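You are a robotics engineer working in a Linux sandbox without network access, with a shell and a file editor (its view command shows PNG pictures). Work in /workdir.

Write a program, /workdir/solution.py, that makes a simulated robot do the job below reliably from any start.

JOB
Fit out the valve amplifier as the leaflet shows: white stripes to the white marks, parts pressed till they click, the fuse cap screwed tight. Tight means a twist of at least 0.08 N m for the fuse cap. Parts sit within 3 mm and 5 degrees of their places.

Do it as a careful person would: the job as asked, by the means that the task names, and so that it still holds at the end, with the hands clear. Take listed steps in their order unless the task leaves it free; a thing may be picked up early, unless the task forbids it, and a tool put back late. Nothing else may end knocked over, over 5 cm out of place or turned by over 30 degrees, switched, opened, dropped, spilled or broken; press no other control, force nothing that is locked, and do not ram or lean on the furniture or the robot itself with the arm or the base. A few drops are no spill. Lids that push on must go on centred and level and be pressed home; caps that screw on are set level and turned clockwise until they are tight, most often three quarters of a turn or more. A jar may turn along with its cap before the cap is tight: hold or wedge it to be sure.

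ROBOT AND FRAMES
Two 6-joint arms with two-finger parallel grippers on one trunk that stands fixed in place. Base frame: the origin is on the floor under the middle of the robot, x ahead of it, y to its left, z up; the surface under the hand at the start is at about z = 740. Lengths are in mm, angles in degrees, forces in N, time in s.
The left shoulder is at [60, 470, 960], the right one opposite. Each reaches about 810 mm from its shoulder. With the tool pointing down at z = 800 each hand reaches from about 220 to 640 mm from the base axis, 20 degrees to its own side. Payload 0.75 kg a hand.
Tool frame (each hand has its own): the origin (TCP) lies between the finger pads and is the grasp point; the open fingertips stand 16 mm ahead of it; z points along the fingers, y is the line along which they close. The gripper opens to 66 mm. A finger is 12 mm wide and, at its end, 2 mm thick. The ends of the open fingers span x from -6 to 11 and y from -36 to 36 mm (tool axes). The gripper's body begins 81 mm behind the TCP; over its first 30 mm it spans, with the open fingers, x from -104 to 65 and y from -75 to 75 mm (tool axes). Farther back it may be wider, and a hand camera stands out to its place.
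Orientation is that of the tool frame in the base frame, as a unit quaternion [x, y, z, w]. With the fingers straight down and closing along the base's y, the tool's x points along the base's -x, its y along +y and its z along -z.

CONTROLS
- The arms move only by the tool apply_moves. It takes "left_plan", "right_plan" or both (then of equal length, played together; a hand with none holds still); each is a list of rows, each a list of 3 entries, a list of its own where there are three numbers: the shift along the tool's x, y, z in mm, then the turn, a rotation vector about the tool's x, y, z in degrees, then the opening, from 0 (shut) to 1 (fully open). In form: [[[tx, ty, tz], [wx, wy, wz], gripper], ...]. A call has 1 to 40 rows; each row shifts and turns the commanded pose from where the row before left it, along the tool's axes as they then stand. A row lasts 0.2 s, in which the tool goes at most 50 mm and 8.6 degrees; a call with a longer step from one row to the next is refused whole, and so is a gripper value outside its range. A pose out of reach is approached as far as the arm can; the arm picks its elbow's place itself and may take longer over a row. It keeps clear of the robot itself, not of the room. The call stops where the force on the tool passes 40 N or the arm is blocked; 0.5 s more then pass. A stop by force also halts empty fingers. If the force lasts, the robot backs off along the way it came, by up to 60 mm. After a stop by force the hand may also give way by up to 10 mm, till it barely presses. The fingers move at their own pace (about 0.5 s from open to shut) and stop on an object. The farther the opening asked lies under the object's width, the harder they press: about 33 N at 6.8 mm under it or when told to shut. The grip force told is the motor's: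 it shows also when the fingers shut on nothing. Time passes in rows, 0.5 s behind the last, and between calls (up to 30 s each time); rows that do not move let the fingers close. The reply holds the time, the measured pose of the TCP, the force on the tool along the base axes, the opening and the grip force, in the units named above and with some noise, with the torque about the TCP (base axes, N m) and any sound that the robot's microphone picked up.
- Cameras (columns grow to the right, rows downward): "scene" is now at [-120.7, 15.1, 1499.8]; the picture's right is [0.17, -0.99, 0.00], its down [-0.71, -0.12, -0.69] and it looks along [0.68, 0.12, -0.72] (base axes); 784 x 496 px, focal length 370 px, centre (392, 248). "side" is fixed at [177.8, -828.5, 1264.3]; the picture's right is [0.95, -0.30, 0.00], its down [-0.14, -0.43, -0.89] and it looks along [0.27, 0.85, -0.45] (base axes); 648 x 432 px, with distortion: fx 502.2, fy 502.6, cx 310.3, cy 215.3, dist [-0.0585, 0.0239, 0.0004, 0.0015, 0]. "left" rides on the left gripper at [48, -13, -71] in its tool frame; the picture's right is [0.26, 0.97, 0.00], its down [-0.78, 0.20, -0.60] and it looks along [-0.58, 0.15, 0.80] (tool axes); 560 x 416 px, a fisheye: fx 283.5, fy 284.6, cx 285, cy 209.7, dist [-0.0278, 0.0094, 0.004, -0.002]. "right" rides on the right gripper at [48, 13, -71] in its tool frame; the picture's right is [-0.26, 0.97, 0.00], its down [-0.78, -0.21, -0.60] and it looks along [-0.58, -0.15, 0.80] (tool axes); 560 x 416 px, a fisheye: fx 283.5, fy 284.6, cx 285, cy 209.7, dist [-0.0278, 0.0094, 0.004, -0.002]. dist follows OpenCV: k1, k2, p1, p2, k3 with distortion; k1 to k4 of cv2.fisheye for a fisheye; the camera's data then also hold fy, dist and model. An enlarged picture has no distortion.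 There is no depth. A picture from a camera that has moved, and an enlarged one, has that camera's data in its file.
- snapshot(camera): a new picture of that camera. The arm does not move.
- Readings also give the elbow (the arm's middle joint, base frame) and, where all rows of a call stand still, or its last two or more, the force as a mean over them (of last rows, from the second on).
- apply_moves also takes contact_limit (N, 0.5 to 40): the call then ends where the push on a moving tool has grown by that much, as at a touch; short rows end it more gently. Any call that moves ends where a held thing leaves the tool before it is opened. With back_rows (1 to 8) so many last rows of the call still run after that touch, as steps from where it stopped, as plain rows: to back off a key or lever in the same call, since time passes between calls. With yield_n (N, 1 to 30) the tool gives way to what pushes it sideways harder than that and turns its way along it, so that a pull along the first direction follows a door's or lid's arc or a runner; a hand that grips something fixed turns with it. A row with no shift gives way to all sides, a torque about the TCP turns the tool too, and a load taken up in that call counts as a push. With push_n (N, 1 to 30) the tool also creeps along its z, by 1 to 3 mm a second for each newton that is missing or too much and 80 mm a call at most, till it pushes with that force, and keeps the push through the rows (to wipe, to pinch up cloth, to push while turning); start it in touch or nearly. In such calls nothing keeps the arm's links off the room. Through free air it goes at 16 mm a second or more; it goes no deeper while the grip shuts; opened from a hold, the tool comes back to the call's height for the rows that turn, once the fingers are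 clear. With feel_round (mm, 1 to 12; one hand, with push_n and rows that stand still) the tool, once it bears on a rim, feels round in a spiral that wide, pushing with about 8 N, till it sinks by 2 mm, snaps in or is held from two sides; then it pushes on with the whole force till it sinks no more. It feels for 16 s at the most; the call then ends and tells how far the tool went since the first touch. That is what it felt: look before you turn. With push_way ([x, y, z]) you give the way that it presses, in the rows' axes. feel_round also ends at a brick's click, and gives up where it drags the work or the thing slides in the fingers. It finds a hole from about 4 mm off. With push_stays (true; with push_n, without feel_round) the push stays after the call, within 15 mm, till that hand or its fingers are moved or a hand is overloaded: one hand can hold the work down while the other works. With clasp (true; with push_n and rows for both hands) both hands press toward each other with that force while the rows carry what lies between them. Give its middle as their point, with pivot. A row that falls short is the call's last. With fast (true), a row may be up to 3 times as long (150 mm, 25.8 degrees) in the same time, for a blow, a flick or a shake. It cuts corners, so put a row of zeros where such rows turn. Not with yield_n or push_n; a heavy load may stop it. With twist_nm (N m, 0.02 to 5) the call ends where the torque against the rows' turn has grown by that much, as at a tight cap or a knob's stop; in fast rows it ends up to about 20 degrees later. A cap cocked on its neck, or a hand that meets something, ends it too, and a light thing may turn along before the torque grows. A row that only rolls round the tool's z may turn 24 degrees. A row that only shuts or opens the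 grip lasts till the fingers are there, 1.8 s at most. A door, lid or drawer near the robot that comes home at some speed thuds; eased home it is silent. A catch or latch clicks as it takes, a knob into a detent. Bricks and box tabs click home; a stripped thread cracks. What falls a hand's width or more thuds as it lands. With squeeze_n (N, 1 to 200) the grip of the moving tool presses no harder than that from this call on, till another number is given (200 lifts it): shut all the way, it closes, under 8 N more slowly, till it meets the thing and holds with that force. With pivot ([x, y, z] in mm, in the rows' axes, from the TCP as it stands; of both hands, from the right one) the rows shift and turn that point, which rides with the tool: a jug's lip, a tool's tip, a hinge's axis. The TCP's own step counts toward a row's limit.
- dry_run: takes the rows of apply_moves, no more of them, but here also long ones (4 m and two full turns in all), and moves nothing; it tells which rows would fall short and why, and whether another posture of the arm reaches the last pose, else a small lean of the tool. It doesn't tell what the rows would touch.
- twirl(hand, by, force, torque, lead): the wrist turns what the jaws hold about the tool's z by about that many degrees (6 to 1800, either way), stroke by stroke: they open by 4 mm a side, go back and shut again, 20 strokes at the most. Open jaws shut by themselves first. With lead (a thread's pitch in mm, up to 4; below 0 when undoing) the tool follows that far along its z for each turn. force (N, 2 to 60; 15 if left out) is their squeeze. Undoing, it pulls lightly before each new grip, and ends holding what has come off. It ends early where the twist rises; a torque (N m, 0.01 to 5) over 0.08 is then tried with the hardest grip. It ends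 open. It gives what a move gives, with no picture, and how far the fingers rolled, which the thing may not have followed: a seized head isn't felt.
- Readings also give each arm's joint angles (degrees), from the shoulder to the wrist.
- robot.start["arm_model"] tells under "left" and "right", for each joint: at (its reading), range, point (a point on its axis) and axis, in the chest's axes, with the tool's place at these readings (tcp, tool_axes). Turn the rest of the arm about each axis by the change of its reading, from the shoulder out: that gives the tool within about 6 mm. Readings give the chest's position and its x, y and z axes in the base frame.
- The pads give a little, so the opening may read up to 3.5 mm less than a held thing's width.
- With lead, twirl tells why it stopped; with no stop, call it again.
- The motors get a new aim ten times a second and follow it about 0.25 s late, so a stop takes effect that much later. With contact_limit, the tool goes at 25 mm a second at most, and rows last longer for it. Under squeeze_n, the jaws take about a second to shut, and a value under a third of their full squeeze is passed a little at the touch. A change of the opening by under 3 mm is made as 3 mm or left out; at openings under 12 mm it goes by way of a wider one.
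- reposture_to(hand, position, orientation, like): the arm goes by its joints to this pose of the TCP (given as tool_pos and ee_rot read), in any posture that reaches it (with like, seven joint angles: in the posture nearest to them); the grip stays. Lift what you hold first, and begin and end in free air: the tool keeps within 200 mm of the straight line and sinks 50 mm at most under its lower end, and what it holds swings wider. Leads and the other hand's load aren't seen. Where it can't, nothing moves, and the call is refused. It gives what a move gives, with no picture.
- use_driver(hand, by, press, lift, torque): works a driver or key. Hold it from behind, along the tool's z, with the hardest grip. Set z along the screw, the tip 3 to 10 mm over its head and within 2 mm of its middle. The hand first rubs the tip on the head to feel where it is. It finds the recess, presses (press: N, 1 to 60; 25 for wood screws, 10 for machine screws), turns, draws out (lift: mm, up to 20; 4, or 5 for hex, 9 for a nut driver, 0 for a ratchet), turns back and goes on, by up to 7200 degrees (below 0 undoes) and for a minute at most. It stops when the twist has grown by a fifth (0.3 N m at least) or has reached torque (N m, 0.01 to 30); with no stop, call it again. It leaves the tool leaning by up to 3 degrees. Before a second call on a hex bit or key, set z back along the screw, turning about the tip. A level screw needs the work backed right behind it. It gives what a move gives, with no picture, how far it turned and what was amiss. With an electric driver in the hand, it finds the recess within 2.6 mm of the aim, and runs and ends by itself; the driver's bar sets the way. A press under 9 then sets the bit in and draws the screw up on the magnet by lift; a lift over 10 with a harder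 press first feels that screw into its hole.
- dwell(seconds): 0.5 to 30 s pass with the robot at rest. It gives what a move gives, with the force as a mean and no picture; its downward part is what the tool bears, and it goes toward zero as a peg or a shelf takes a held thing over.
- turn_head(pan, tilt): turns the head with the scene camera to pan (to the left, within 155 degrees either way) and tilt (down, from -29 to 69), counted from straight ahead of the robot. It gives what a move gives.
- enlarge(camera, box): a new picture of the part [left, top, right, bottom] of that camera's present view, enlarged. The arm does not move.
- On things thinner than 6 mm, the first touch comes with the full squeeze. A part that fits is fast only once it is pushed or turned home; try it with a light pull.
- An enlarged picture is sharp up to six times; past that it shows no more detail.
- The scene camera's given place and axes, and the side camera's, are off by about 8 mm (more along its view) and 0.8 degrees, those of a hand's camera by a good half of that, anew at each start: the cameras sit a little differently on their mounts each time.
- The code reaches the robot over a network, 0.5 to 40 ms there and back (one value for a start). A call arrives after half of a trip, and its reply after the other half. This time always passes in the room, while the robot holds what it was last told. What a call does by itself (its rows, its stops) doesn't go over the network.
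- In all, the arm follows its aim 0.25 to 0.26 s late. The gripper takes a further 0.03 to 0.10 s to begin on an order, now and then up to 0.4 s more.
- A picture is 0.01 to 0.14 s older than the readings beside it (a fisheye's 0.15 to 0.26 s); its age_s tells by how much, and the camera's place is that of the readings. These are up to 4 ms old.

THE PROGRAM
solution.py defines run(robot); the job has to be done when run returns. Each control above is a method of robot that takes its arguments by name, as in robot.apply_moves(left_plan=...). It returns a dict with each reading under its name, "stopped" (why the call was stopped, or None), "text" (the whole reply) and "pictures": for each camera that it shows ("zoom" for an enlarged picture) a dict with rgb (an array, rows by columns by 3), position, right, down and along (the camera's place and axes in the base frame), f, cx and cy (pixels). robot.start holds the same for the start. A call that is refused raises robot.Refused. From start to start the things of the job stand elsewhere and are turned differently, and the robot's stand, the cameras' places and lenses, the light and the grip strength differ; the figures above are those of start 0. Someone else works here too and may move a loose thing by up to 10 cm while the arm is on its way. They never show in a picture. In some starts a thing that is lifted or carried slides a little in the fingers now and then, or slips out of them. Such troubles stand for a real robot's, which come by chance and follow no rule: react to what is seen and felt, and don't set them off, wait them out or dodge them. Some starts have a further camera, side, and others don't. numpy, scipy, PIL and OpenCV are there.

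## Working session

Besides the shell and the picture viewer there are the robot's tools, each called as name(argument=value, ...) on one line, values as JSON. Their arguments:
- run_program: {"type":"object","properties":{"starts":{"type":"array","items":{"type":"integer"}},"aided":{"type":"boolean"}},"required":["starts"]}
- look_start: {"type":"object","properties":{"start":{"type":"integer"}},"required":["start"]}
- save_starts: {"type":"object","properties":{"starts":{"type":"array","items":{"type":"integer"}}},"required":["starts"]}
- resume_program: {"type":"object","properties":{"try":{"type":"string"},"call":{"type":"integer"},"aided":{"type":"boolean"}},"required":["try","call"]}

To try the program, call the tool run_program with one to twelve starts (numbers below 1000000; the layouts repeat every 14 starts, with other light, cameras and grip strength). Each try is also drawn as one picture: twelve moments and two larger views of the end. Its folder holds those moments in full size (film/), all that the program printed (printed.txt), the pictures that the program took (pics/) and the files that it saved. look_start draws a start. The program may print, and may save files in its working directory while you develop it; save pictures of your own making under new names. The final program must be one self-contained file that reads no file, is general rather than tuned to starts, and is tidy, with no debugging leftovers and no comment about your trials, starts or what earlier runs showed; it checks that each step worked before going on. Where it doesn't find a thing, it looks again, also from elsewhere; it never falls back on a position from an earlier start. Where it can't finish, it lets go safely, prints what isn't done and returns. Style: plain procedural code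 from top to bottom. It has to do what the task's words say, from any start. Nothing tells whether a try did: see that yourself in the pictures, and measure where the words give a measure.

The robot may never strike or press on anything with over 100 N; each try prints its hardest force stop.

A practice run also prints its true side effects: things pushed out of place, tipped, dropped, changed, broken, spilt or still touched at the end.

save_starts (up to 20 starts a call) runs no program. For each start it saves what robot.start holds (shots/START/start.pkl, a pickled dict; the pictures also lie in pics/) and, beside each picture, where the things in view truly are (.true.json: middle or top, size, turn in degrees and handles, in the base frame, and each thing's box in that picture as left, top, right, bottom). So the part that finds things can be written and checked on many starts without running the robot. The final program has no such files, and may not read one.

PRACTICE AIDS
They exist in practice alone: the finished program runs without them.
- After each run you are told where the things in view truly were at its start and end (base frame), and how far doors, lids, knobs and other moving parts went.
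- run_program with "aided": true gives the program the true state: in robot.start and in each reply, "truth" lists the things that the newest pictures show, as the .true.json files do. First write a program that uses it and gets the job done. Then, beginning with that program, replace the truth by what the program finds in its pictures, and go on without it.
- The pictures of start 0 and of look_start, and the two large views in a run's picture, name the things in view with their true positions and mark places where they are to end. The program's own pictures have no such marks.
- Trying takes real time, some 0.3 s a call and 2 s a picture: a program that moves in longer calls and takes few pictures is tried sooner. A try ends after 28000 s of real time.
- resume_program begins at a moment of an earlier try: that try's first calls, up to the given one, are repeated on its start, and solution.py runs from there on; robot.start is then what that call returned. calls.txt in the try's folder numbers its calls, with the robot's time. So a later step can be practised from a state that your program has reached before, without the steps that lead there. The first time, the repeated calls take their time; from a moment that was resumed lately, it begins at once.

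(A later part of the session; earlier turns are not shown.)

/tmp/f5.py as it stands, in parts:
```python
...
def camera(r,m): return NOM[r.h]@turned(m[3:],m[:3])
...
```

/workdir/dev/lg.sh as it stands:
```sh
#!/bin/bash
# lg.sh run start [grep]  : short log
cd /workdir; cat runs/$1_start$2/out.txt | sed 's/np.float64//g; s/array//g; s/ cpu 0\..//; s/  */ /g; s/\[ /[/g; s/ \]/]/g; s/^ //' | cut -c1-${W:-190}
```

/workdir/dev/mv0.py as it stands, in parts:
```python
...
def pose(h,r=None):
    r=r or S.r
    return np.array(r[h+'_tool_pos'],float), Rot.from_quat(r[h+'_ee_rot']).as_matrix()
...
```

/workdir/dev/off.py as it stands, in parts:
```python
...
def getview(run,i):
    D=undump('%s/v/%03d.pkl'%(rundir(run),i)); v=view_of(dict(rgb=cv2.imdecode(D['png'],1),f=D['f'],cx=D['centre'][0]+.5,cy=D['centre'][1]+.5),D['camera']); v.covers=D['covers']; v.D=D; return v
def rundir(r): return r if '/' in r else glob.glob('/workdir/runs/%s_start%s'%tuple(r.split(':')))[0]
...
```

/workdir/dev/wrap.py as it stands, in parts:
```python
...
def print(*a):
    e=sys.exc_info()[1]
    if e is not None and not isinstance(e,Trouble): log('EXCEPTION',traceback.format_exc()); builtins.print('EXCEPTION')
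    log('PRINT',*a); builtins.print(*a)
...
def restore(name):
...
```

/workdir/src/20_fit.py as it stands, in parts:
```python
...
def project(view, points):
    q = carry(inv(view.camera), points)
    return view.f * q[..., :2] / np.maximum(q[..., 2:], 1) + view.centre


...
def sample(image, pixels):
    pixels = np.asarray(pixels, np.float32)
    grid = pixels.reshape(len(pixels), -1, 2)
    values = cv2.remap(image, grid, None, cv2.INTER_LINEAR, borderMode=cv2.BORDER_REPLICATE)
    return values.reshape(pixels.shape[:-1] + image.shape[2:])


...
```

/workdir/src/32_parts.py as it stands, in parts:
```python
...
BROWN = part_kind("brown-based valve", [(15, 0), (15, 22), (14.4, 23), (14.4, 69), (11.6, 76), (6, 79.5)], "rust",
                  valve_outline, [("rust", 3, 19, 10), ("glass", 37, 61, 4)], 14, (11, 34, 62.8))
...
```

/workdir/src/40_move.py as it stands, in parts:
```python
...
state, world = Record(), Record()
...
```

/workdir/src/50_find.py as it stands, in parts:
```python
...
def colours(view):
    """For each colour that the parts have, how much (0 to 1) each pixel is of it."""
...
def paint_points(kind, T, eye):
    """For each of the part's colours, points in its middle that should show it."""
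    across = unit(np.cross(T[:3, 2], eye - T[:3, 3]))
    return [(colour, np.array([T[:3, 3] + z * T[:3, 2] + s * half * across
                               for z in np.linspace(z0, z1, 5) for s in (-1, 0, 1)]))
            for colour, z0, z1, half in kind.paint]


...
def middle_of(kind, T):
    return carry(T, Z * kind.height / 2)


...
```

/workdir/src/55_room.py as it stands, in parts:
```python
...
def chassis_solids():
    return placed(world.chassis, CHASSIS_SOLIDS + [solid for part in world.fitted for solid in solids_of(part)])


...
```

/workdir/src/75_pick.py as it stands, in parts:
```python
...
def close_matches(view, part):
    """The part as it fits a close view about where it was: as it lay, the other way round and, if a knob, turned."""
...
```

```bash
cd /workdir; cat src/50_find.py; cat dev/off.py; cat dev/sv.py
```

```text
# ---------------------------------------------------------------------------------------------
# Finding the parts
# ---------------------------------------------------------------------------------------------
def plan_view(views, low, high, parts=(), scale=4 / 3):
    """Pictures taken from one place, joined and redrawn as a camera there sees the table that looks straight down;
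    low and high are the corners (x, y) and scale the pixels to a millimetre. Known things are covered up."""
    width, height = np.round((np.array(high) - low) * scale).astype(int)
    xs, ys = low[0] + (np.arange(width) + 0.5) / scale, high[1] - (np.arange(height) + 0.5) / scale
    total, weights = np.zeros((height, width, 3), np.float32), np.zeros((height, width), np.float32)
    for view in views:
        for rows in np.array_split(np.arange(height), 12):
            pixels = project(view, np.stack(np.meshgrid(xs, ys[rows], [LYING]), -1)[:, :, 0])
            weight = np.clip(np.minimum(pixels, view.size - pixels).min(-1) / 20, 1e-4, 1)
            total[rows] += sample(view.raw, pixels) * weight[..., None]
            weights[rows] += weight
    total /= weights[..., None]
    eye = view.camera[:3, 3]
    plan = view_of({"rgb": total, "f": scale * (eye[2] - LYING), "cx": (eye[0] - low[0]) * scale,
                    "cy": (high[1] - eye[1]) * scale}, frame(eye) @ rx(180))
    body, *features = chassis_solids()
    plan.free, plan.covers = (weights > 0.05).astype(np.float32), [body]
    cover_up(plan, view.robot + features + bodies(parts))
    return plan


def cover_up(plan, solids, left=0):
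    """Leave the solids' places in a plan view out of the search: wholly, or with some left, for edges only."""
    covered = np.zeros(plan.free.shape, np.uint8)
    for solid in solids:
        if (solid.points[:, 2] < plan.camera[2, 3] - 20).all():
            corners = cv2.convexHull(np.round(project(plan, solid.points)).astype(np.int32))
            cv2.fillConvexPoly(covered, corners, 1)
            cv2.polylines(covered, [corners], True, 1, 4)
    plan.free[covered > 0] *= left


def soft(value, zero, one):
    return np.clip((value - zero) / (one - zero), 0, 1)


def disc(radius):
    return cv2.getStructuringElement(cv2.MORPH_ELLIPSE, (2 * radius + 1, 2 * radius + 1))


def colours(view):
    """For each colour that the parts have, how much (0 to 1) each pixel is of it."""
    if "colours" not in view.maps:
        r, g, b = np.log(view.rgb + 8).transpose(2, 0, 1)
        light = view.rgb.mean(2) / TABLE_GREY
        green, blue = soft(g - np.maximum(r, b), 0.06, 0.17), soft(b - np.maximum(r, g), 0.25, 0.5)
        plain = soft(np.maximum(np.maximum(r, g), b) - np.minimum(np.minimum(r, g), b), 0.45, 0.28)
        grey = plain * (1 - green)
        smooth = cv2.GaussianBlur(g, (0, 0), 2)
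        shaded = soft(np.hypot(*np.gradient(smooth)), 0.002, 0.007)
        view.maps["colours"] = {
            "blue": blue, "yellow": soft(np.minimum(r, g) - b, 0.6, 0.9) * soft(r - g, 0.55, 0.4),
            "rust": soft(r - g, 0.35, 0.6) * soft(g - b, 0, 0.18), "dark": soft(light, 0.75, 0.5) * grey,
            "grey": grey * soft(light, 0.3, 0.5), "glass": plain * soft(light, 1.15, 0.85) * soft(light, 0.25, 0.4),
            "shaded": cv2.blur(shaded, (5, 5)), "pale": grey * soft(light, 1.2, 1.45), "green": green}
    return view.maps["colours"]


def paint_points(kind, T, eye):
    """For each of the part's colours, points in its middle that should show it."""
    across = unit(np.cross(T[:3, 2], eye - T[:3, 3]))
    return [(colour, np.array([T[:3, 3] + z * T[:3, 2] + s * half * across
                               for z in np.linspace(z0, z1, 5) for s in (-1, 0, 1)]))
            for colour, z0, z1, half in kind.paint]


def paint_score(plan, kind, T):
    score = 1
    for colour, points in paint_points(kind, T, plan.camera[:3, 3]):
        pixels = project(plan, points)
        seen = inside(plan, pixels) & (sample(plan.free, pixels) > 0.1)
        score *= 0.1 + 0.9 * (sample(colours(plan)[colour], pixels) @ seen) / max(seen.sum(), 5)
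    return score ** (1 / len(kind.paint))


def resting(kind, stance, x, y, yaw):
    """The pose of a part on a mat whose middle is over x, y."""
    if stance == "lying":
        return shift(x, y, MAT + 0.95 * kind.radius) @ rz(yaw) @ ry(90) @ shift(z=-kind.height / 2)
    T = shift(x, y, MAT + 1.15 * kind.pins) @ rz(yaw)
    return flipped(kind, T) if stance == "inverted" else T


def flipped(kind, T):
    return T @ shift(z=kind.height) @ ry(180)


def yaws_of(kind, stance):
    """The turns about the vertical in which a part at rest looks different."""
    if stance == "lying" or kind is COVER:
        return range(0, 180 if kind in (COVER, SCREEN, FUSE) else 360, 10)
    return range(0, 360, 20) if kind in KNOBS and stance == "standing" else [0]


def slid_sum(layers, cells, weights, rows, columns, border):
    """The weighted sum of the layers' values at the cells, for every shift in rows and columns."""
    total = np.zeros((len(rows), len(columns)), np.float32)
    for layer, (i, j), weight in zip(layers, np.clip(cells, -border, border) + border, weights):
        total += weight * layer[rows[0] + j:rows[-1] + 1 + j, columns[0] + i:columns[-1] + 1 + i]
    return total


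def rough_places(plan, kind, stance, count, cell=4, border=60):
    """The likeliest poses of a part in a plan view, by sliding its outline and colours over it."""
    eye = plan.camera[:3, 3]
    shrink = lambda image: np.pad(cv2.blur(image, (cell, cell))[cell // 2::cell, cell // 2::cell], border)
    free = shrink(np.floor(plan.free))
    edges = np.pad(edge_maps(plan, cell), [(0, 0)] + [(border - 1, border - 1)] * 2) * free + 0.1 * (1 - free)
    paints = {colour: shrink(colours(plan)[colour] * np.ceil(plan.free)) for colour, *_ in kind.paint}
    height, width = np.array(edges.shape[1:]) - 2 * border
    blocks = lambda n: np.array_split(np.arange(n), int(n * cell / max(0.22 * plan.f, 55)) + 1)
    yaws = yaws_of(kind, stance)
    score = np.zeros((len(yaws), height, width), np.float32)
    whole = Record(**{**vars(plan), "free": None, "covers": [], "size": plan.size + 2000, "centre": plan.centre + 1000})
    level = carry(resting(kind, stance, 0, 0, 0), Z * kind.height / 2)[2]
    for rows, columns in itertools.product(blocks(height), blocks(width)):
        pixel = np.array([columns.mean(), rows.mean()]) * cell + cell // 2
        around = np.s_[rows[0] + border - 15:rows[-1] + border + 15, columns[0] + border - 15:columns[-1] + border + 15]
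        if any((layer[around] > 0.4).sum() < 3 for layer in paints.values()):
            continue
        for k, yaw in enumerate(yaws):
            T = resting(kind, stance, *on_level(plan, pixel, level)[:2], yaw)
            to_cells = lambda pixels: np.round((pixels - pixel) / cell).astype(int)
            traced = trace(whole, kind.outline, T, np.zeros((1, 6)))
            edge = slid_sum([edges[i] for i in edge_layers(traced)], to_cells(traced.pixels - 1000),
                            traced.weight / traced.weight.sum(), rows, columns, border)
            for colour, points in paint_points(kind, T, eye):
                edge = edge * (0.1 + slid_sum([paints[colour]] * 15, to_cells(project(plan, points)), [0.06] * 15,
                                              rows, columns, border)) ** (1 / len(kind.paint))
            score[k, rows[0]:rows[-1] + 1, columns[0]:columns[-1] + 1] = edge
    places = []
    for _ in range(count):
        k, j, i = np.unravel_index(score.argmax(), score.shape)
        if score[k, j, i] > 0.02:
            x, y, _ = on_level(plan, np.array([i, j]) * cell + cell // 2, level)
            places.append(resting(kind, stance, x, y, yaws[k]))
        alike = np.arange(k - 3, k + 4) % len(yaws) if kind in LONG + [COVER] else slice(None)
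        score[alike, max(j - 4, 0):j + 5, max(i - 4, 0):i + 5] = -1
    return places


def middle_of(kind, T):
    return carry(T, Z * kind.height / 2)


def leeway(kind, stance, T, slide, rise, swing=7):
    """How a part at rest may differ from the pose T."""
    middle = middle_of(kind, T)
    if stance == "lying":
        return freedom(frame(middle) @ rz(heading(T[:3, 2])), (slide, slide, rise), (0, 6, swing))
    lean = 5 if kind.pins else 2 if kind is COVER else 0.7
    return freedom(frame(middle), (slide, slide, rise), (lean, lean, swing * (len(yaws_of(kind, stance)) > 1)))


def floor_under(point):
    return MAT if any((np.abs(carry(inv(T), point)[:2]) < (160, 140)).all() for T in world.trays) else TABLE


def on_deck(kind, T):
    return (np.abs(carry(inv(world.chassis), middle_of(kind, T))[:2]) < (148, 98)).all()


def matched(view, kind, stance, T, tries=0, slide=4, rise=None):
    """The part as it fits a view near T, with scores of 0 to 1 for its edges alone and with its colours."""
    found = fit([view], kind.outline, T, leeway(kind, stance, T, slide, rise or 1.2 + 1.3 * (stance == "lying")), tries)
    whole = kind.outline(carry(inv(found.pose), view.camera[:3, 3]))[:, 9].sum()
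    edges = min(found.score, found.support / (0.6 * whole))
    score = edges * paint_score(view, kind, found.pose)
    if kind is FUSE and stance == "lying":      # so small a thing is easily matched by chance
        score *= score
    return Record(kind=kind, stance=stance, pose=found.pose, edges=edges, score=score)


def on_its_floor(plan, kind, T):
    """The pose T, which is meant for a mat, moved along the line of sight to what the part rests on."""
    ray = middle_of(kind, T) - plan.camera[:3, 3]
    high, low = (shift(*ray * (floor - MAT) / ray[2]) @ T for floor in (DECK, floor_under(middle_of(kind, T))))
    return high if on_deck(kind, high) else low


def solids_of(part):
    return placed(part.pose, part.kind.solids)


def bodies(parts):
    return [solids_of(part)[0] for part in parts]


def overlaps(part, solids):
    axis = carry(part.pose, np.outer(np.linspace(0.15, 0.85, 6) * part.kind.height, Z))
    return any(depth_outside(solid, axis).min() < 0.3 * part.kind.radius for solid in solids)


def near_stand(kind, T):
    return norm(world.stands[kind is FUSE][:, :2] - T[:2, 3], axis=1).min() < 4 + kind.radius


def candidates(plan, kind, stances, count):
    """Parts of a kind that the plan view may show."""
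    found = []
    for stance in stances:
        places = [on_its_floor(plan, kind, T) for T in rough_places(plan, kind, stance, count)]
        if stance == "standing" and kind.pins:
            places = [T for T in places if near_stand(kind, T)]
        quick = sorted([(matched(plan, kind, stance, T), T) for T in places], key=lambda pair: -pair[0].score)
        found += [part for part, _ in quick]
        found += [matched(plan, kind, stance, T, 4) for part, T in quick[:count // 2] if part.score > 0.1]
    return found


def likeliest(found, wanted, others):
    """The best candidates, so many of each kind, that overlap neither each other, nor some other parts, nor the
    chassis. One counts for less where a hand has failed to find its like."""
    taken, wanted, kept = chassis_solids() + bodies(others), list(wanted), []
    failures = lambda part: sum(other.kind is part.kind and overlaps(part, bodies([other])) for other in world.refuted)
    found = [Record(**{**vars(part), "score": part.score * 0.55 ** failures(part)}) for part in found]
    for part in sorted(found, key=lambda part: -part.score):
        if part.kind in wanted and part.score > 0.2 and not overlaps(part, taken + bodies(kept)):
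            wanted.remove(part.kind)
            kept.append(part)
    return kept


def is_clear(part):
    """Whether a part's score is one that chance doesn't give."""
    return part.score > (0.38 if part.kind in LONG else 0.55) or part.edges > 0.7 and part.score > 0.35


def patches(mask):
    """The pixels of a mask's largest patches, the largest first."""
    _, labels, sizes, _ = cv2.connectedComponentsWithStats(mask.astype(np.uint8))
    return [np.argwhere(labels == 1 + i)[:, ::-1] for i in np.argsort(-sizes[1:, 4])[:6]]


def squared(points):
    """The four poses of the level rectangle round some points."""
    (x, y), _, turn = cv2.minAreaRect(points[:, :2].astype(np.float32))
    return [shift(x, y, points[0, 2]) @ rz(turn + quarter) for quarter in (0, 90, 180, 270)]


def find_trays(plan):
    """The two trays and their ring stands."""
    mat = cv2.morphologyEx((colours(plan)["green"] > 0.5).astype(np.uint8), cv2.MORPH_OPEN, disc(9))
    mat = cv2.morphologyEx(mat, cv2.MORPH_CLOSE, disc(16))
    left = np.arange(len(mat))[:, None] < project(plan, world.chassis[:3, 3])[1]
    trays = []
    for half, stands, guesses in ((left, STANDS, world.trays[:1]), (~left, FUSE_STAND, world.trays[1:])):
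        guesses += [T for patch in patches(mat * half)[:1] for T in squared(on_level(plan, patch[::7], MAT))]
        if not guesses:
            raise Trouble("a tray is not in view")
        edges = tray_edges(stands)
        found = [fit([plan], lambda eye: edges, T, freedom(T, (6, 6, 0), (0, 0, 2))) for T in guesses]
        trays.append(max(found, key=lambda f: f.support).pose)
    world.trays, world.stands, world.tray_solids = trays, [], []
    for T, stands in zip(trays, (STANDS, FUSE_STAND)):
        world.stands.append(carry(T, [(x, y, 0) for x, y, *_ in stands]))
        solids = placed(T, TRAY_SOLIDS + [drum(r, 0, h, (x, y)) for x, y, r, _, h in stands])
        world.tray_solids += solids
        cover_up(plan, solids[1:5] + solids[5:] * (stands is STANDS), 0.4)


def bench():
    """The span (in y) of the table that the trays and what lies between them take up."""
    edges = np.vstack([carry(T, TRAY_SOLIDS[0].points) for T in world.trays])[:, 1]
    return edges.min(), edges.max()


def on_bench(part, margin):
    low, high = bench()
    return low - margin < middle_of(part.kind, part.pose)[1] < high + margin


def find_leaflet(plan):
    """The leaflet, which stands at the back of the table."""
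    pale = cv2.erode(cv2.morphologyEx(colours(plan)["pale"], cv2.MORPH_CLOSE, disc(2)), disc(4))
    pages = [on_level(plan, patch[::5], TABLE) for patch in patches(pale > 0.5) if len(patch) > 900]
    pages, world.backdrop = [page for page in pages if page[:, 0].min() > 680], []
    if pages:
        paper = np.vstack(pages)
        world.backdrop = [hull(np.vstack([paper + [x, 0, z] for x, z in ((-6, 0), (150, 0), (150, 300), (54, 300))]))]
        cover_up(plan, [hull(np.vstack([paper + 15 * X, paper + [150, 0, 1]]))])


def find_parts(plan, wanted, former=()):
    """The loose parts (so many of each kind) in a plan view: first those that show clearly in their usual stances,
    then the best of the rest, in any stance or as they were seen before."""
    parts, wanted, doubtful = [], list(wanted), []
    for kind in [kind for kind in SEARCH_ORDER if kind in wanted]:
        found = candidates(plan, kind, STANCES[kind][0], 6 + 3 * wanted.count(kind))
        if kind is FUSE:        # it hardly shows, but its stand does
            found = [matched(plan, FUSE, "standing", resting(FUSE, "standing", *world.stands[1][0, :2], 0), 0, 1)]
            found[0].score += 0.45 * inside(plan, project(plan, found[0].pose[:3, 3]))
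        doubtful += found
        for part in filter(is_clear, likeliest([part for part in found if on_bench(part, 70)], wanted, parts)):
            cover_up(plan, bodies([part]))
            wanted.remove(kind)
            parts.append(part)
    for kind in set(wanted):
        doubtful += candidates(plan, kind, sum(STANCES[kind], []), 9)
    doubtful = [part for part in doubtful if on_bench(part, 20)]
    doubtful += [Record(**{**vars(part), "score": 0.33}) for part in former]
    return parts + likeliest(doubtful, wanted, parts)
import sys; sys.path.insert(0,'/workdir')
import glob as _g
for _f in sorted(_g.glob('/workdir/src/*.py'))+['/workdir/dev/wrap.py']: exec(compile(open(_f).read(),_f,'exec'))
import glob, json
from PIL import Image
DEV.out=sys.stdout; print=builtins.print; fit=_fit; find_parts=_find_parts
def getview(run,i):
    D=undump('%s/v/%03d.pkl'%(rundir(run),i)); v=view_of(dict(rgb=cv2.imdecode(D['png'],1),f=D['f'],cx=D['centre'][0]+.5,cy=D['centre'][1]+.5),D['camera']); v.covers=D['covers']; v.D=D; return v
def rundir(r): return r if '/' in r else glob.glob('/workdir/runs/%s_start%s'%tuple(r.split(':')))[0]
def sheet(ims,out='/workdir/view/a.png',cols=3,w=None):
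    if w: ims=[cv2.resize(i,(w,int(i.shape[0]*w/i.shape[1])),interpolation=cv2.INTER_AREA) for i in ims]
    H=max(i.shape[0] for i in ims);W=max(i.shape[1] for i in ims);cols=min(cols,len(ims))
    M=np.zeros((H*((len(ims)+cols-1)//cols),W*cols,3),np.uint8)
    for k,i in enumerate(ims): M[(k//cols)*H:(k//cols)*H+i.shape[0],(k%cols)*W:(k%cols)*W+i.shape[1]]=i
    Image.fromarray(M).save(out)
import re
_gains={}
def gains_of(run):
    """white balance for runs that were recorded without one"""
    if run not in _gains:
        f=rundir(run)+'/gains.pkl'
        if os.path.exists(f): _gains[run]=pickle.load(open(f,'rb'))
        elif int(rundir(run).split('/')[-1][:3])>31: _gains[run]=dict(scene=1,left=1,right=1)
        else:
            G={}
            for i in range(3,18):
                v=getview(run,i); p='%s/v/%03d_camera_sighting.pkl'%(rundir(run),i)
                if v.D['by']=='chassis_view': G.setdefault(v.D['cam'],[]).append(table_colour(v,undump(p)['pose'] if os.path.exists(p) else v.camera@inv(camera_sighting(v,chassis_outline,v.D['chassis'],8,2.5,6).camera)))
            _gains[run]={c:100/np.median(g,0) for c,g in G.items()}; pickle.dump(_gains[run],open(f,'wb'))
    return _gains[run]
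def bview(run,i):
    D=undump('%s/v/%03d.pkl'%(rundir(run),i)); v=view_of(dict(rgb=np.float32(cv2.imdecode(D['png'],1)*gains_of(run)[D['cam']]),f=D['f'],cx=D['centre'][0]+.5,cy=D['centre'][1]+.5),D['camera']); v.covers=D['covers']; v.D=D; return v
def views_by(run,by):
    return [int(f[-7:-4]) for f in sorted(glob.glob(rundir(run)+'/v/[0-9][0-9][0-9].pkl')) if undump(f)['by']==by]
state.reading={'time':0}
RUNS=['031:43','031:46','031:47','031:49','031:50','031:53','031:54','024:28','024:30','024:31','024:34','024:37','024:38']
# usage: sv.py run:start:ids ... [w=400] [c=4] [raw]
import sys,glob,pickle,numpy as np,cv2,os
w,c,raw,ims=400,4,False,[]
class U(pickle.Unpickler):
    def persistent_load(s,n): return n
for a in sys.argv[1:]:
    if a.startswith('w='): w=int(a[2:])
    elif a.startswith('c='): c=int(a[2:])
    elif a=='raw': raw=not raw
    else:
        r,s,ids=a.split(':'); d=glob.glob('/workdir/runs/%s_start%s'%(r,s))[0]
        for part in ids.split(','):
            lo,*hi=map(int,part.split('-'))
            for i in range(lo,(hi or [lo])[0]+1):
                p='%s/v/%03d'%(d,i)
                if not os.path.exists(p+'.pkl'): continue
                if os.path.exists(p+'.jpg') and not raw: im=cv2.imread(p+'.jpg')
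                else: im=cv2.imdecode(U(open(p+'.pkl','rb')).load()['png'],1)[...,::-1].copy(); cv2.putText(im,str(i),(4,16),0,.55,(0,255,255),1)
                h,ww=im.shape[:2]
                if ww>h: im=im[:,(ww-h)//2:(ww+h)//2] if 'wide' not in os.environ else im
                ims.append(im)
ims=[cv2.resize(i,(w,int(i.shape[0]*w/i.shape[1])),interpolation=cv2.INTER_AREA) for i in ims]
H=max(i.shape[0] for i in ims); c=min(c,len(ims)); M=np.zeros((H*((len(ims)+c-1)//c),w*c,3),np.uint8)
for k,i in enumerate(ims): M[k//c*H:k//c*H+i.shape[0],k%c*w:k%c*w+w]=i
cv2.imwrite('/workdir/view/a.png',M)
```

```bash
cd /workdir; W=170 sh dev/lg.sh 046 311 | awk '/JOB 7/,/JOB 8/' | grep -E "^[0-9.]+ #(40[3-9]|41[0-4]|547) " | cut -c1-220; ls runs/046_start311 | head -80
```

```text
754.6 #403 ======== JOB 7 brown-based valve
754.6 #403 CHECKPOINT job 7
754.6 #403 make_room [] 
771.4 #409 look_down ['left', 160, 240] True
771.4 #409 look_closely v116 brown-based valve standing 72/25s moved [1. -2. -1.] 2
787.2 #414 look_down ['left', 160, 240] True
787.2 #414 TROUBLE the brown-based valve is not where it was in ['fit_part', 'take', 'pick_up', 'look_closely', 'look_closely']
787.2 #414 look_closely v119 brown-based valve standing 67/21s moved [0. 0. 0.] 0
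787.2 #414 PRINT Trouble: the brown-based valve is not where it was.
1107.5 #547 look_closely v199 brown-based valve standing 65/39s moved [0. -3. -0.] 2
calls.txt
ck0077.pkl
ck0099.pkl
ck0129.pkl
ck0140.pkl
ck0155.pkl
ck0163.pkl
ck0181.pkl
ck0213.pkl
ck0233.pkl
ck0252.pkl
ck0276.pkl
ck0296.pkl
ck0320.pkl
ck0346.pkl
ck0379.pkl
ck0403.pkl
ck0424.pkl
ck0439.pkl
ck0454.pkl
ck0492.pkl
ck0525.pkl
ck0545.pkl
ck0597.pkl
ck0622.pkl
ck0649.pkl
ck0679.pkl
ck0708.pkl
ck0736.pkl
ck0761.pkl
ck0779.pkl
ck0802.pkl
ck0833.pkl
ck0860.pkl
ck0886.pkl
ck0914.pkl
ck0950.pkl
ck0957.pkl
ck0976.pkl
ck0983.pkl
ck1002.pkl
ck1010.pkl
film
film.png
out.txt
pics
printed.txt
solution.py
survey0044.jpg
survey0077.jpg
survey0424.jpg
survey0439.jpg
survey0454.jpg
survey0456.jpg
survey0458.jpg
survey0460.jpg
survey0462.jpg
survey0464.jpg
survey0467.jpg
survey0469.jpg
survey0471.jpg
survey0473.jpg
survey0475.jpg
survey0477.jpg
survey0492.jpg
survey0494.jpg
survey0496.jpg
survey0498.jpg
survey0500.jpg
survey0502.jpg
survey0505.jpg
survey0507.jpg
survey0509.jpg
survey0511.jpg
survey0513.jpg
survey0515.jpg
survey0525.jpg
survey0545.jpg
survey0574.jpg
survey0779.jpg
```

```bash
cd /workdir; python dev/sv.py raw 046:311:116-121,199,200 w=400 c=4; cat src/32_parts.py
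```

```text
# ---------------------------------------------------------------------------------------------
# The parts. A part's frame: the middle of its foot, z up its axis, its white stripe towards -y.
# ---------------------------------------------------------------------------------------------
def end_edge(eye, radius, z, upward, outside, rim=1., crease=0., step=2.5):
    """The edge of a drum's upper (1) or lower (-1) end: where it is the outline, and where a crease."""
    rows = round_edge((0, 0, z), radius, step=step)
    near = (rows[:, :2] * (eye - rows[:, :3])[:, :2]).sum(1) > 0
    face_seen = (eye[2] - z) * upward > 0
    outline = near != face_seen
    rows[outline, 6:9] = outside * (Z * upward + (unit(rows[outline, :3] * [1, 1, 0]) if face_seen else 0))
    rows[:, 9] = np.where(outline, rim, crease * face_seen)
    return rows[rows[:, 9] > 0]


def drum_edges(eye, radius, z0, z1, outside=0, weight=1., creases=(0, 0), bevel=0.):
    return [flank_edges(eye, (0, 0), (radius, z0 + 1), (radius, z1 - 1), outside, weight, 2.5),
            end_edge(eye, radius - bevel, z0, -1, outside, weight, creases[0]),
            end_edge(eye, radius - bevel, z1, 1, outside, weight, creases[1])]


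def band_edges(eye, radius, z0, z1, step=2.5):
    rows = np.vstack([round_edge((0, 0, z), radius, 0, upward, 1.5, step) for z, upward in ((z0, 1), (z1, -1))])
    return rows[(unit(rows[:, :2]) * unit(eye - rows[:, :3])[:, :2]).sum(1) > 0.25]


def valve_outline(kind, eye):
    (radius, _), (_, neck), *glass = kind.profile
    rows = drum_edges(eye, radius, 0, neck, int(kind.colour == "dark"), 1.5, bevel=0.4)
    rows += [flank_edges(eye, (0, 0), a, b, 0, 0.8, 2.5) for a, b in zip(glass, glass[1:])]
    rows.append(end_edge(eye, *glass[-1], 1, 0, 0.5))
    rows += [round_edge((0, 0, z), kind.mica[0], weight=0.3, step=2.5) for z in kind.mica[1:]]
    return rows


def capacitor_outline(kind, eye):
    return drum_edges(eye, kind.radius, 0, kind.height, bevel=0.8) + [band_edges(eye, kind.radius, 8, 11)]


def screen_outline(kind, eye):
    return drum_edges(eye, kind.radius, 0, kind.height, creases=(1, 1))


def knob_outline(kind, eye):
    dark = int(kind.colour == "dark")
    foot, rim = kind.radius - np.array((0, 0.2) if kind is CAP else (0.3, 1))
    rows = [flank_edges(eye, (0, 0), (foot, 1), (kind.radius, kind.height - 1.5), dark, 1, 2.5),
            end_edge(eye, foot, 0, -1, dark, 1, 0.7), end_edge(eye, rim, kind.height, 1, dark, 1, 0.7)]
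    if eye[2] < 0:
        rows.append(round_edge((0, 0, 0), 9.6 if kind is CAP else 3.6, 1, step=1.5))
    if eye[2] > kind.height and kind is not CAP:
        z = kind.height + 0.4
        rows += [line_edge((1.1 * s, -1.8, z), (1.1 * s, -rim, z), -s * X, 1.5, 1) for s in (-1, 1)]
        rows += [line_edge((-0.7, -r, z), (0.7, -r, z), s * Y, 1.5, 0.5) for r, s in ((1.8, -1), (rim, 1))]
    return rows


def fuse_outline(kind, eye):
    """Its caps mirror what is round them, and so show less well than its white body."""
    return [flank_edges(eye, (0, 0), (3, 6.5), (3, 25.5), -1, 1, 1.5), band_edges(eye, 3, 6, 26, 1),
            *[flank_edges(eye, (0, 0), (3, z), (3, z + 5), 0, 0.5, 1.5) for z in (0.5, 26.5)],
            end_edge(eye, 2.8, 32, 1, 0, 0.5, 0.5, 1), end_edge(eye, 2.8, 0, -1, 0, 0.5, 0.5, 1)]


def cover_outline(kind, eye):
    half, middle, rows = np.array([29, 35, kind.height / 2]), Z * kind.height / 2, []
    for axis, a, b in ((0, 1, 2), (1, 2, 0), (2, 0, 1)):
        for sa, sb in itertools.product((-1, 1), repeat=2):
            u, v, w = np.eye(3)[a] * sa, np.eye(3)[b] * sb, np.eye(3)[axis]
            corner = middle + half * (u + v)
            faces = [n for n in (u, v) if (eye - corner) @ n > 0]
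            if faces:
                outward = faces[0] * (half @ np.abs(faces[0])) - half * (u + v)
                rows.append(line_edge(corner - w * (half - 2), corner + w * (half - 2),
                                      -outward * (len(faces) == 1), 1 if len(faces) == 1 else 0.4))
    return rows


def part_kind(name, profile, colour, edges, paint, pins=0, mica=None):
    """profile: the radius at rising heights; paint: rows of colour, height from, height to, half width."""
    radius, height = max(r for r, _ in profile), profile[-1][1]
    kind = Record(name=name, profile=profile, colour=colour, paint=paint, pins=pins, mica=mica,
                  radius=radius, height=height)
    kind.outline = lambda eye: np.vstack(edges(kind, eye))
    kind.solids = [hull(np.vstack([ring_points(r, z, 12) for r, z in profile]))]
    kind.solids += [drum(0.72 * profile[0][0], -pins, 0)] if pins else []
    kind.points = np.vstack([skin(solid, 12) for solid in kind.solids])
    return kind


def drum_kind(name, radius, height, colour, edges, more_paint=()):
    return part_kind(name, [(radius, 0), (radius, height)], colour, edges,
                     [(colour, 3, height - 3, 0.7 * radius), *more_paint])


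LARGE = part_kind("large valve", [(15, 0), (15, 22), (13.4, 23), (21, 62), (19.7, 72.5), (13.3, 84), (12.6, 93),
                                  (8, 98.5), (4, 100)], "dark", valve_outline,
                  [("dark", 3, 19, 10), ("glass", 38, 72, 4)], 14, (11, 33.3, 78.3))
BROWN = part_kind("brown-based valve", [(15, 0), (15, 22), (14.4, 23), (14.4, 69), (11.6, 76), (6, 79.5)], "rust",
                  valve_outline, [("rust", 3, 19, 10), ("glass", 37, 61, 4)], 14, (11, 34, 62.8))
SMALL = part_kind("small valve", [(10.4, 0), (10.4, 16), (10.2, 17), (10.2, 47.5), (8.7, 53), (4, 56)], "dark",
                  valve_outline, [("dark", 2, 14, 7), ("glass", 29, 42, 3)], 10, (7.8, 27.5, 44))
CAPACITOR = drum_kind("capacitor", 15, 60, "blue", capacitor_outline)
SCREEN = drum_kind("screen", 18, 76, "grey", screen_outline, [("shaded", 12, 64, 9)])
GREY_KNOB = drum_kind("grey knob", 12.5, 18, "grey", knob_outline)
BLACK_KNOB = drum_kind("black knob", 17, 18, "dark", knob_outline)
CAP = drum_kind("fuse cap", 13, 25, "yellow", knob_outline)
FUSE = part_kind("fuse", [(3, 0), (3, 32)], "grey", fuse_outline, [("grey", 13, 23, 1)])
COVER = drum_kind("transformer cover", 29, 56, "dark", cover_outline)
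COVER.solids = [block((-29, 29), (-35, 35), (0, 56))]
COVER.points = skin(COVER.solids[0], 12)
LONG, KNOBS = [LARGE, BROWN, SMALL, SCREEN, CAPACITOR], [BLACK_KNOB, GREY_KNOB]
STANCES = {COVER: (["standing"], []), FUSE: ([], ["lying", "standing"]),        # the usual ones, the odd ones
           **dict.fromkeys(LONG, (["lying", "standing"], [])),
           **dict.fromkeys(KNOBS + [CAP], (["standing"], ["inverted", "lying"]))}
SEARCH_ORDER = [COVER, CAPACITOR, CAP, BLACK_KNOB, BROWN, LARGE, SCREEN, SMALL, GREY_KNOB, FUSE]

STANDS = [(90.5, y, 18.2, 12.6, 16) for y in (-80, 0, 80)] + [(-4.2, y, 13.2, 8.7, 12) for y in (-70, 70)]
FUSE_STAND = [(-4.2, 85, 8.2, 4.4, 10)]     # x, y, outer and inner radius, height
RIM = 4
TRAY_SOLIDS = [block((-160, 160), (-140, 140), (-8, 0))] + [
    solid for s in (-1, 1) for solid in (block((s * 154, s * 160), (-140, 140), (0, RIM)),
                                         block((-160, 160), (s * 134, s * 140), (0, RIM)))]


def stand_edges(x, y, outer, inner, height, step=3.):
    return np.vstack([round_edge((x, y, height), radius, outside, 0, 2, step)
                      for radius, outside in ((outer, -1), (inner, 1))])


def tray_edges(stands):
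    """In the frame of the middle of a tray's mat, with x along its longer sides."""
    rows = [stand_edges(*stand) for stand in stands]
    for s, (inset, brighter) in itertools.product((-1, 1), ((0, -1), (6, 1))):
        x, y = s * (160 - inset), s * (140 - inset)
        rows += [line_edge((x, -130, RIM), (x, 130, RIM), s * brighter * X, step=8),
                 line_edge((-150, y, RIM), (150, y, RIM), s * brighter * Y, step=8)]
    return np.vstack(rows)
```

View /workdir/view/a.png

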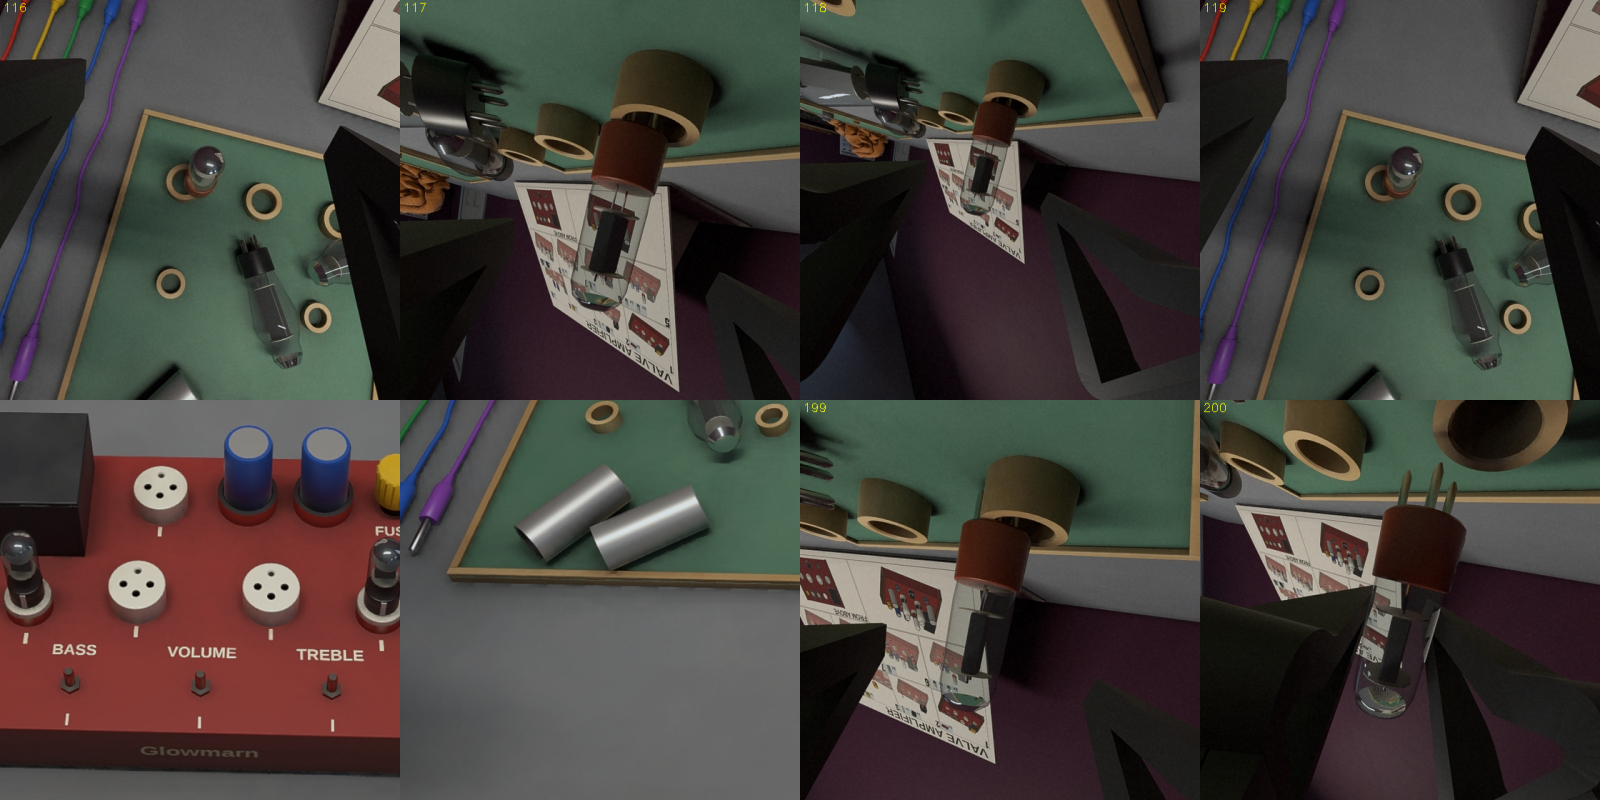

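```bash
cd /workdir; export OMP_NUM_THREADS=1 OPENBLAS_NUM_THREADS=1; cat > /tmp/t1.py <<'E'
exec(open('/workdir/dev/off.py').read())
restore(rundir('046:311')+'/ck0403.pkl')
part=[p for p in world.loose if p.kind is BROWN][0]
print(part.pose.round(2), part.score)
ims=[]
for i in (114,115,116,117,118,199):
    v=getview('046:311',i); print(i,v.D['by'])
    if v.D['by']!='part_view': continue
    v.covers += chassis_solids()+world.tray_solids
    for f in close_matches(v,part):
        print(' ',f.stance,round(f.edges,2),round(f.score,2),middle_of(BROWN,f.pose).round(1),f.pose[:3,2].round(2))
        for colour,points in paint_points(BROWN,f.pose,v.camera[:3,3]):
            px=project(v,points); print('   ',colour,sample(colours(v)[colour],px).round(1), sample(v.rgb,px).mean(0).round())
E
python /tmp/t1.py
```

```text
[[  1.   -0.   -0.  648.2]
 [ -0.    1.   -0.  456.4]
 [  0.    0.    1.  764.2]
 [  0.   -0.   -0.    1. ]] 0.5899104526764022
114 part_view
  standing 0.75 0.26 [648.5 453.2 802.6] [ 0. -0.  1.]
    rust [0.9 1.  1.  1.  1.  1.  1.  1.  1.  0.9 1.  1.  1.  0.6 0.8] [50. 22. 14.]
    glass [0.  0.  0.  0.  0.  0.1 0.  0.  0.  0.  0.  0.  0.3 0.  0. ] [21. 18. 18.]
115 look_closely
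116 look_down
117 part_view
  standing 0.72 0.23 [649.9 451.2 801.4] [-0.  0.  1.]
    rust [0.8 1.  1.  1.  1.  1.  1.  1.  1.  0.9 1.  1.  1.  0.8 1. ] [47. 21. 13.]
    glass [0.  0.  0.  0.  0.  0.1 0.  0.  0.  0.  0.  0.  0.  0.  0. ] [21. 18. 18.]
118 look_closely
199 part_view
  standing 0.65 0.38 [649.5 453.6 802.2] [ 0. -0.  1.]
    rust [1. 1. 1. 1. 1. 1. 1. 1. 1. 1. 1. 1. 1. 1. 1.] [52. 22. 12.]
    glass [0.  0.2 0.3 0.  0.1 0.3 0.7 0.1 0.3 0.8 0.  0.5 0.9 0.  0.1] [31. 29. 27.]
```

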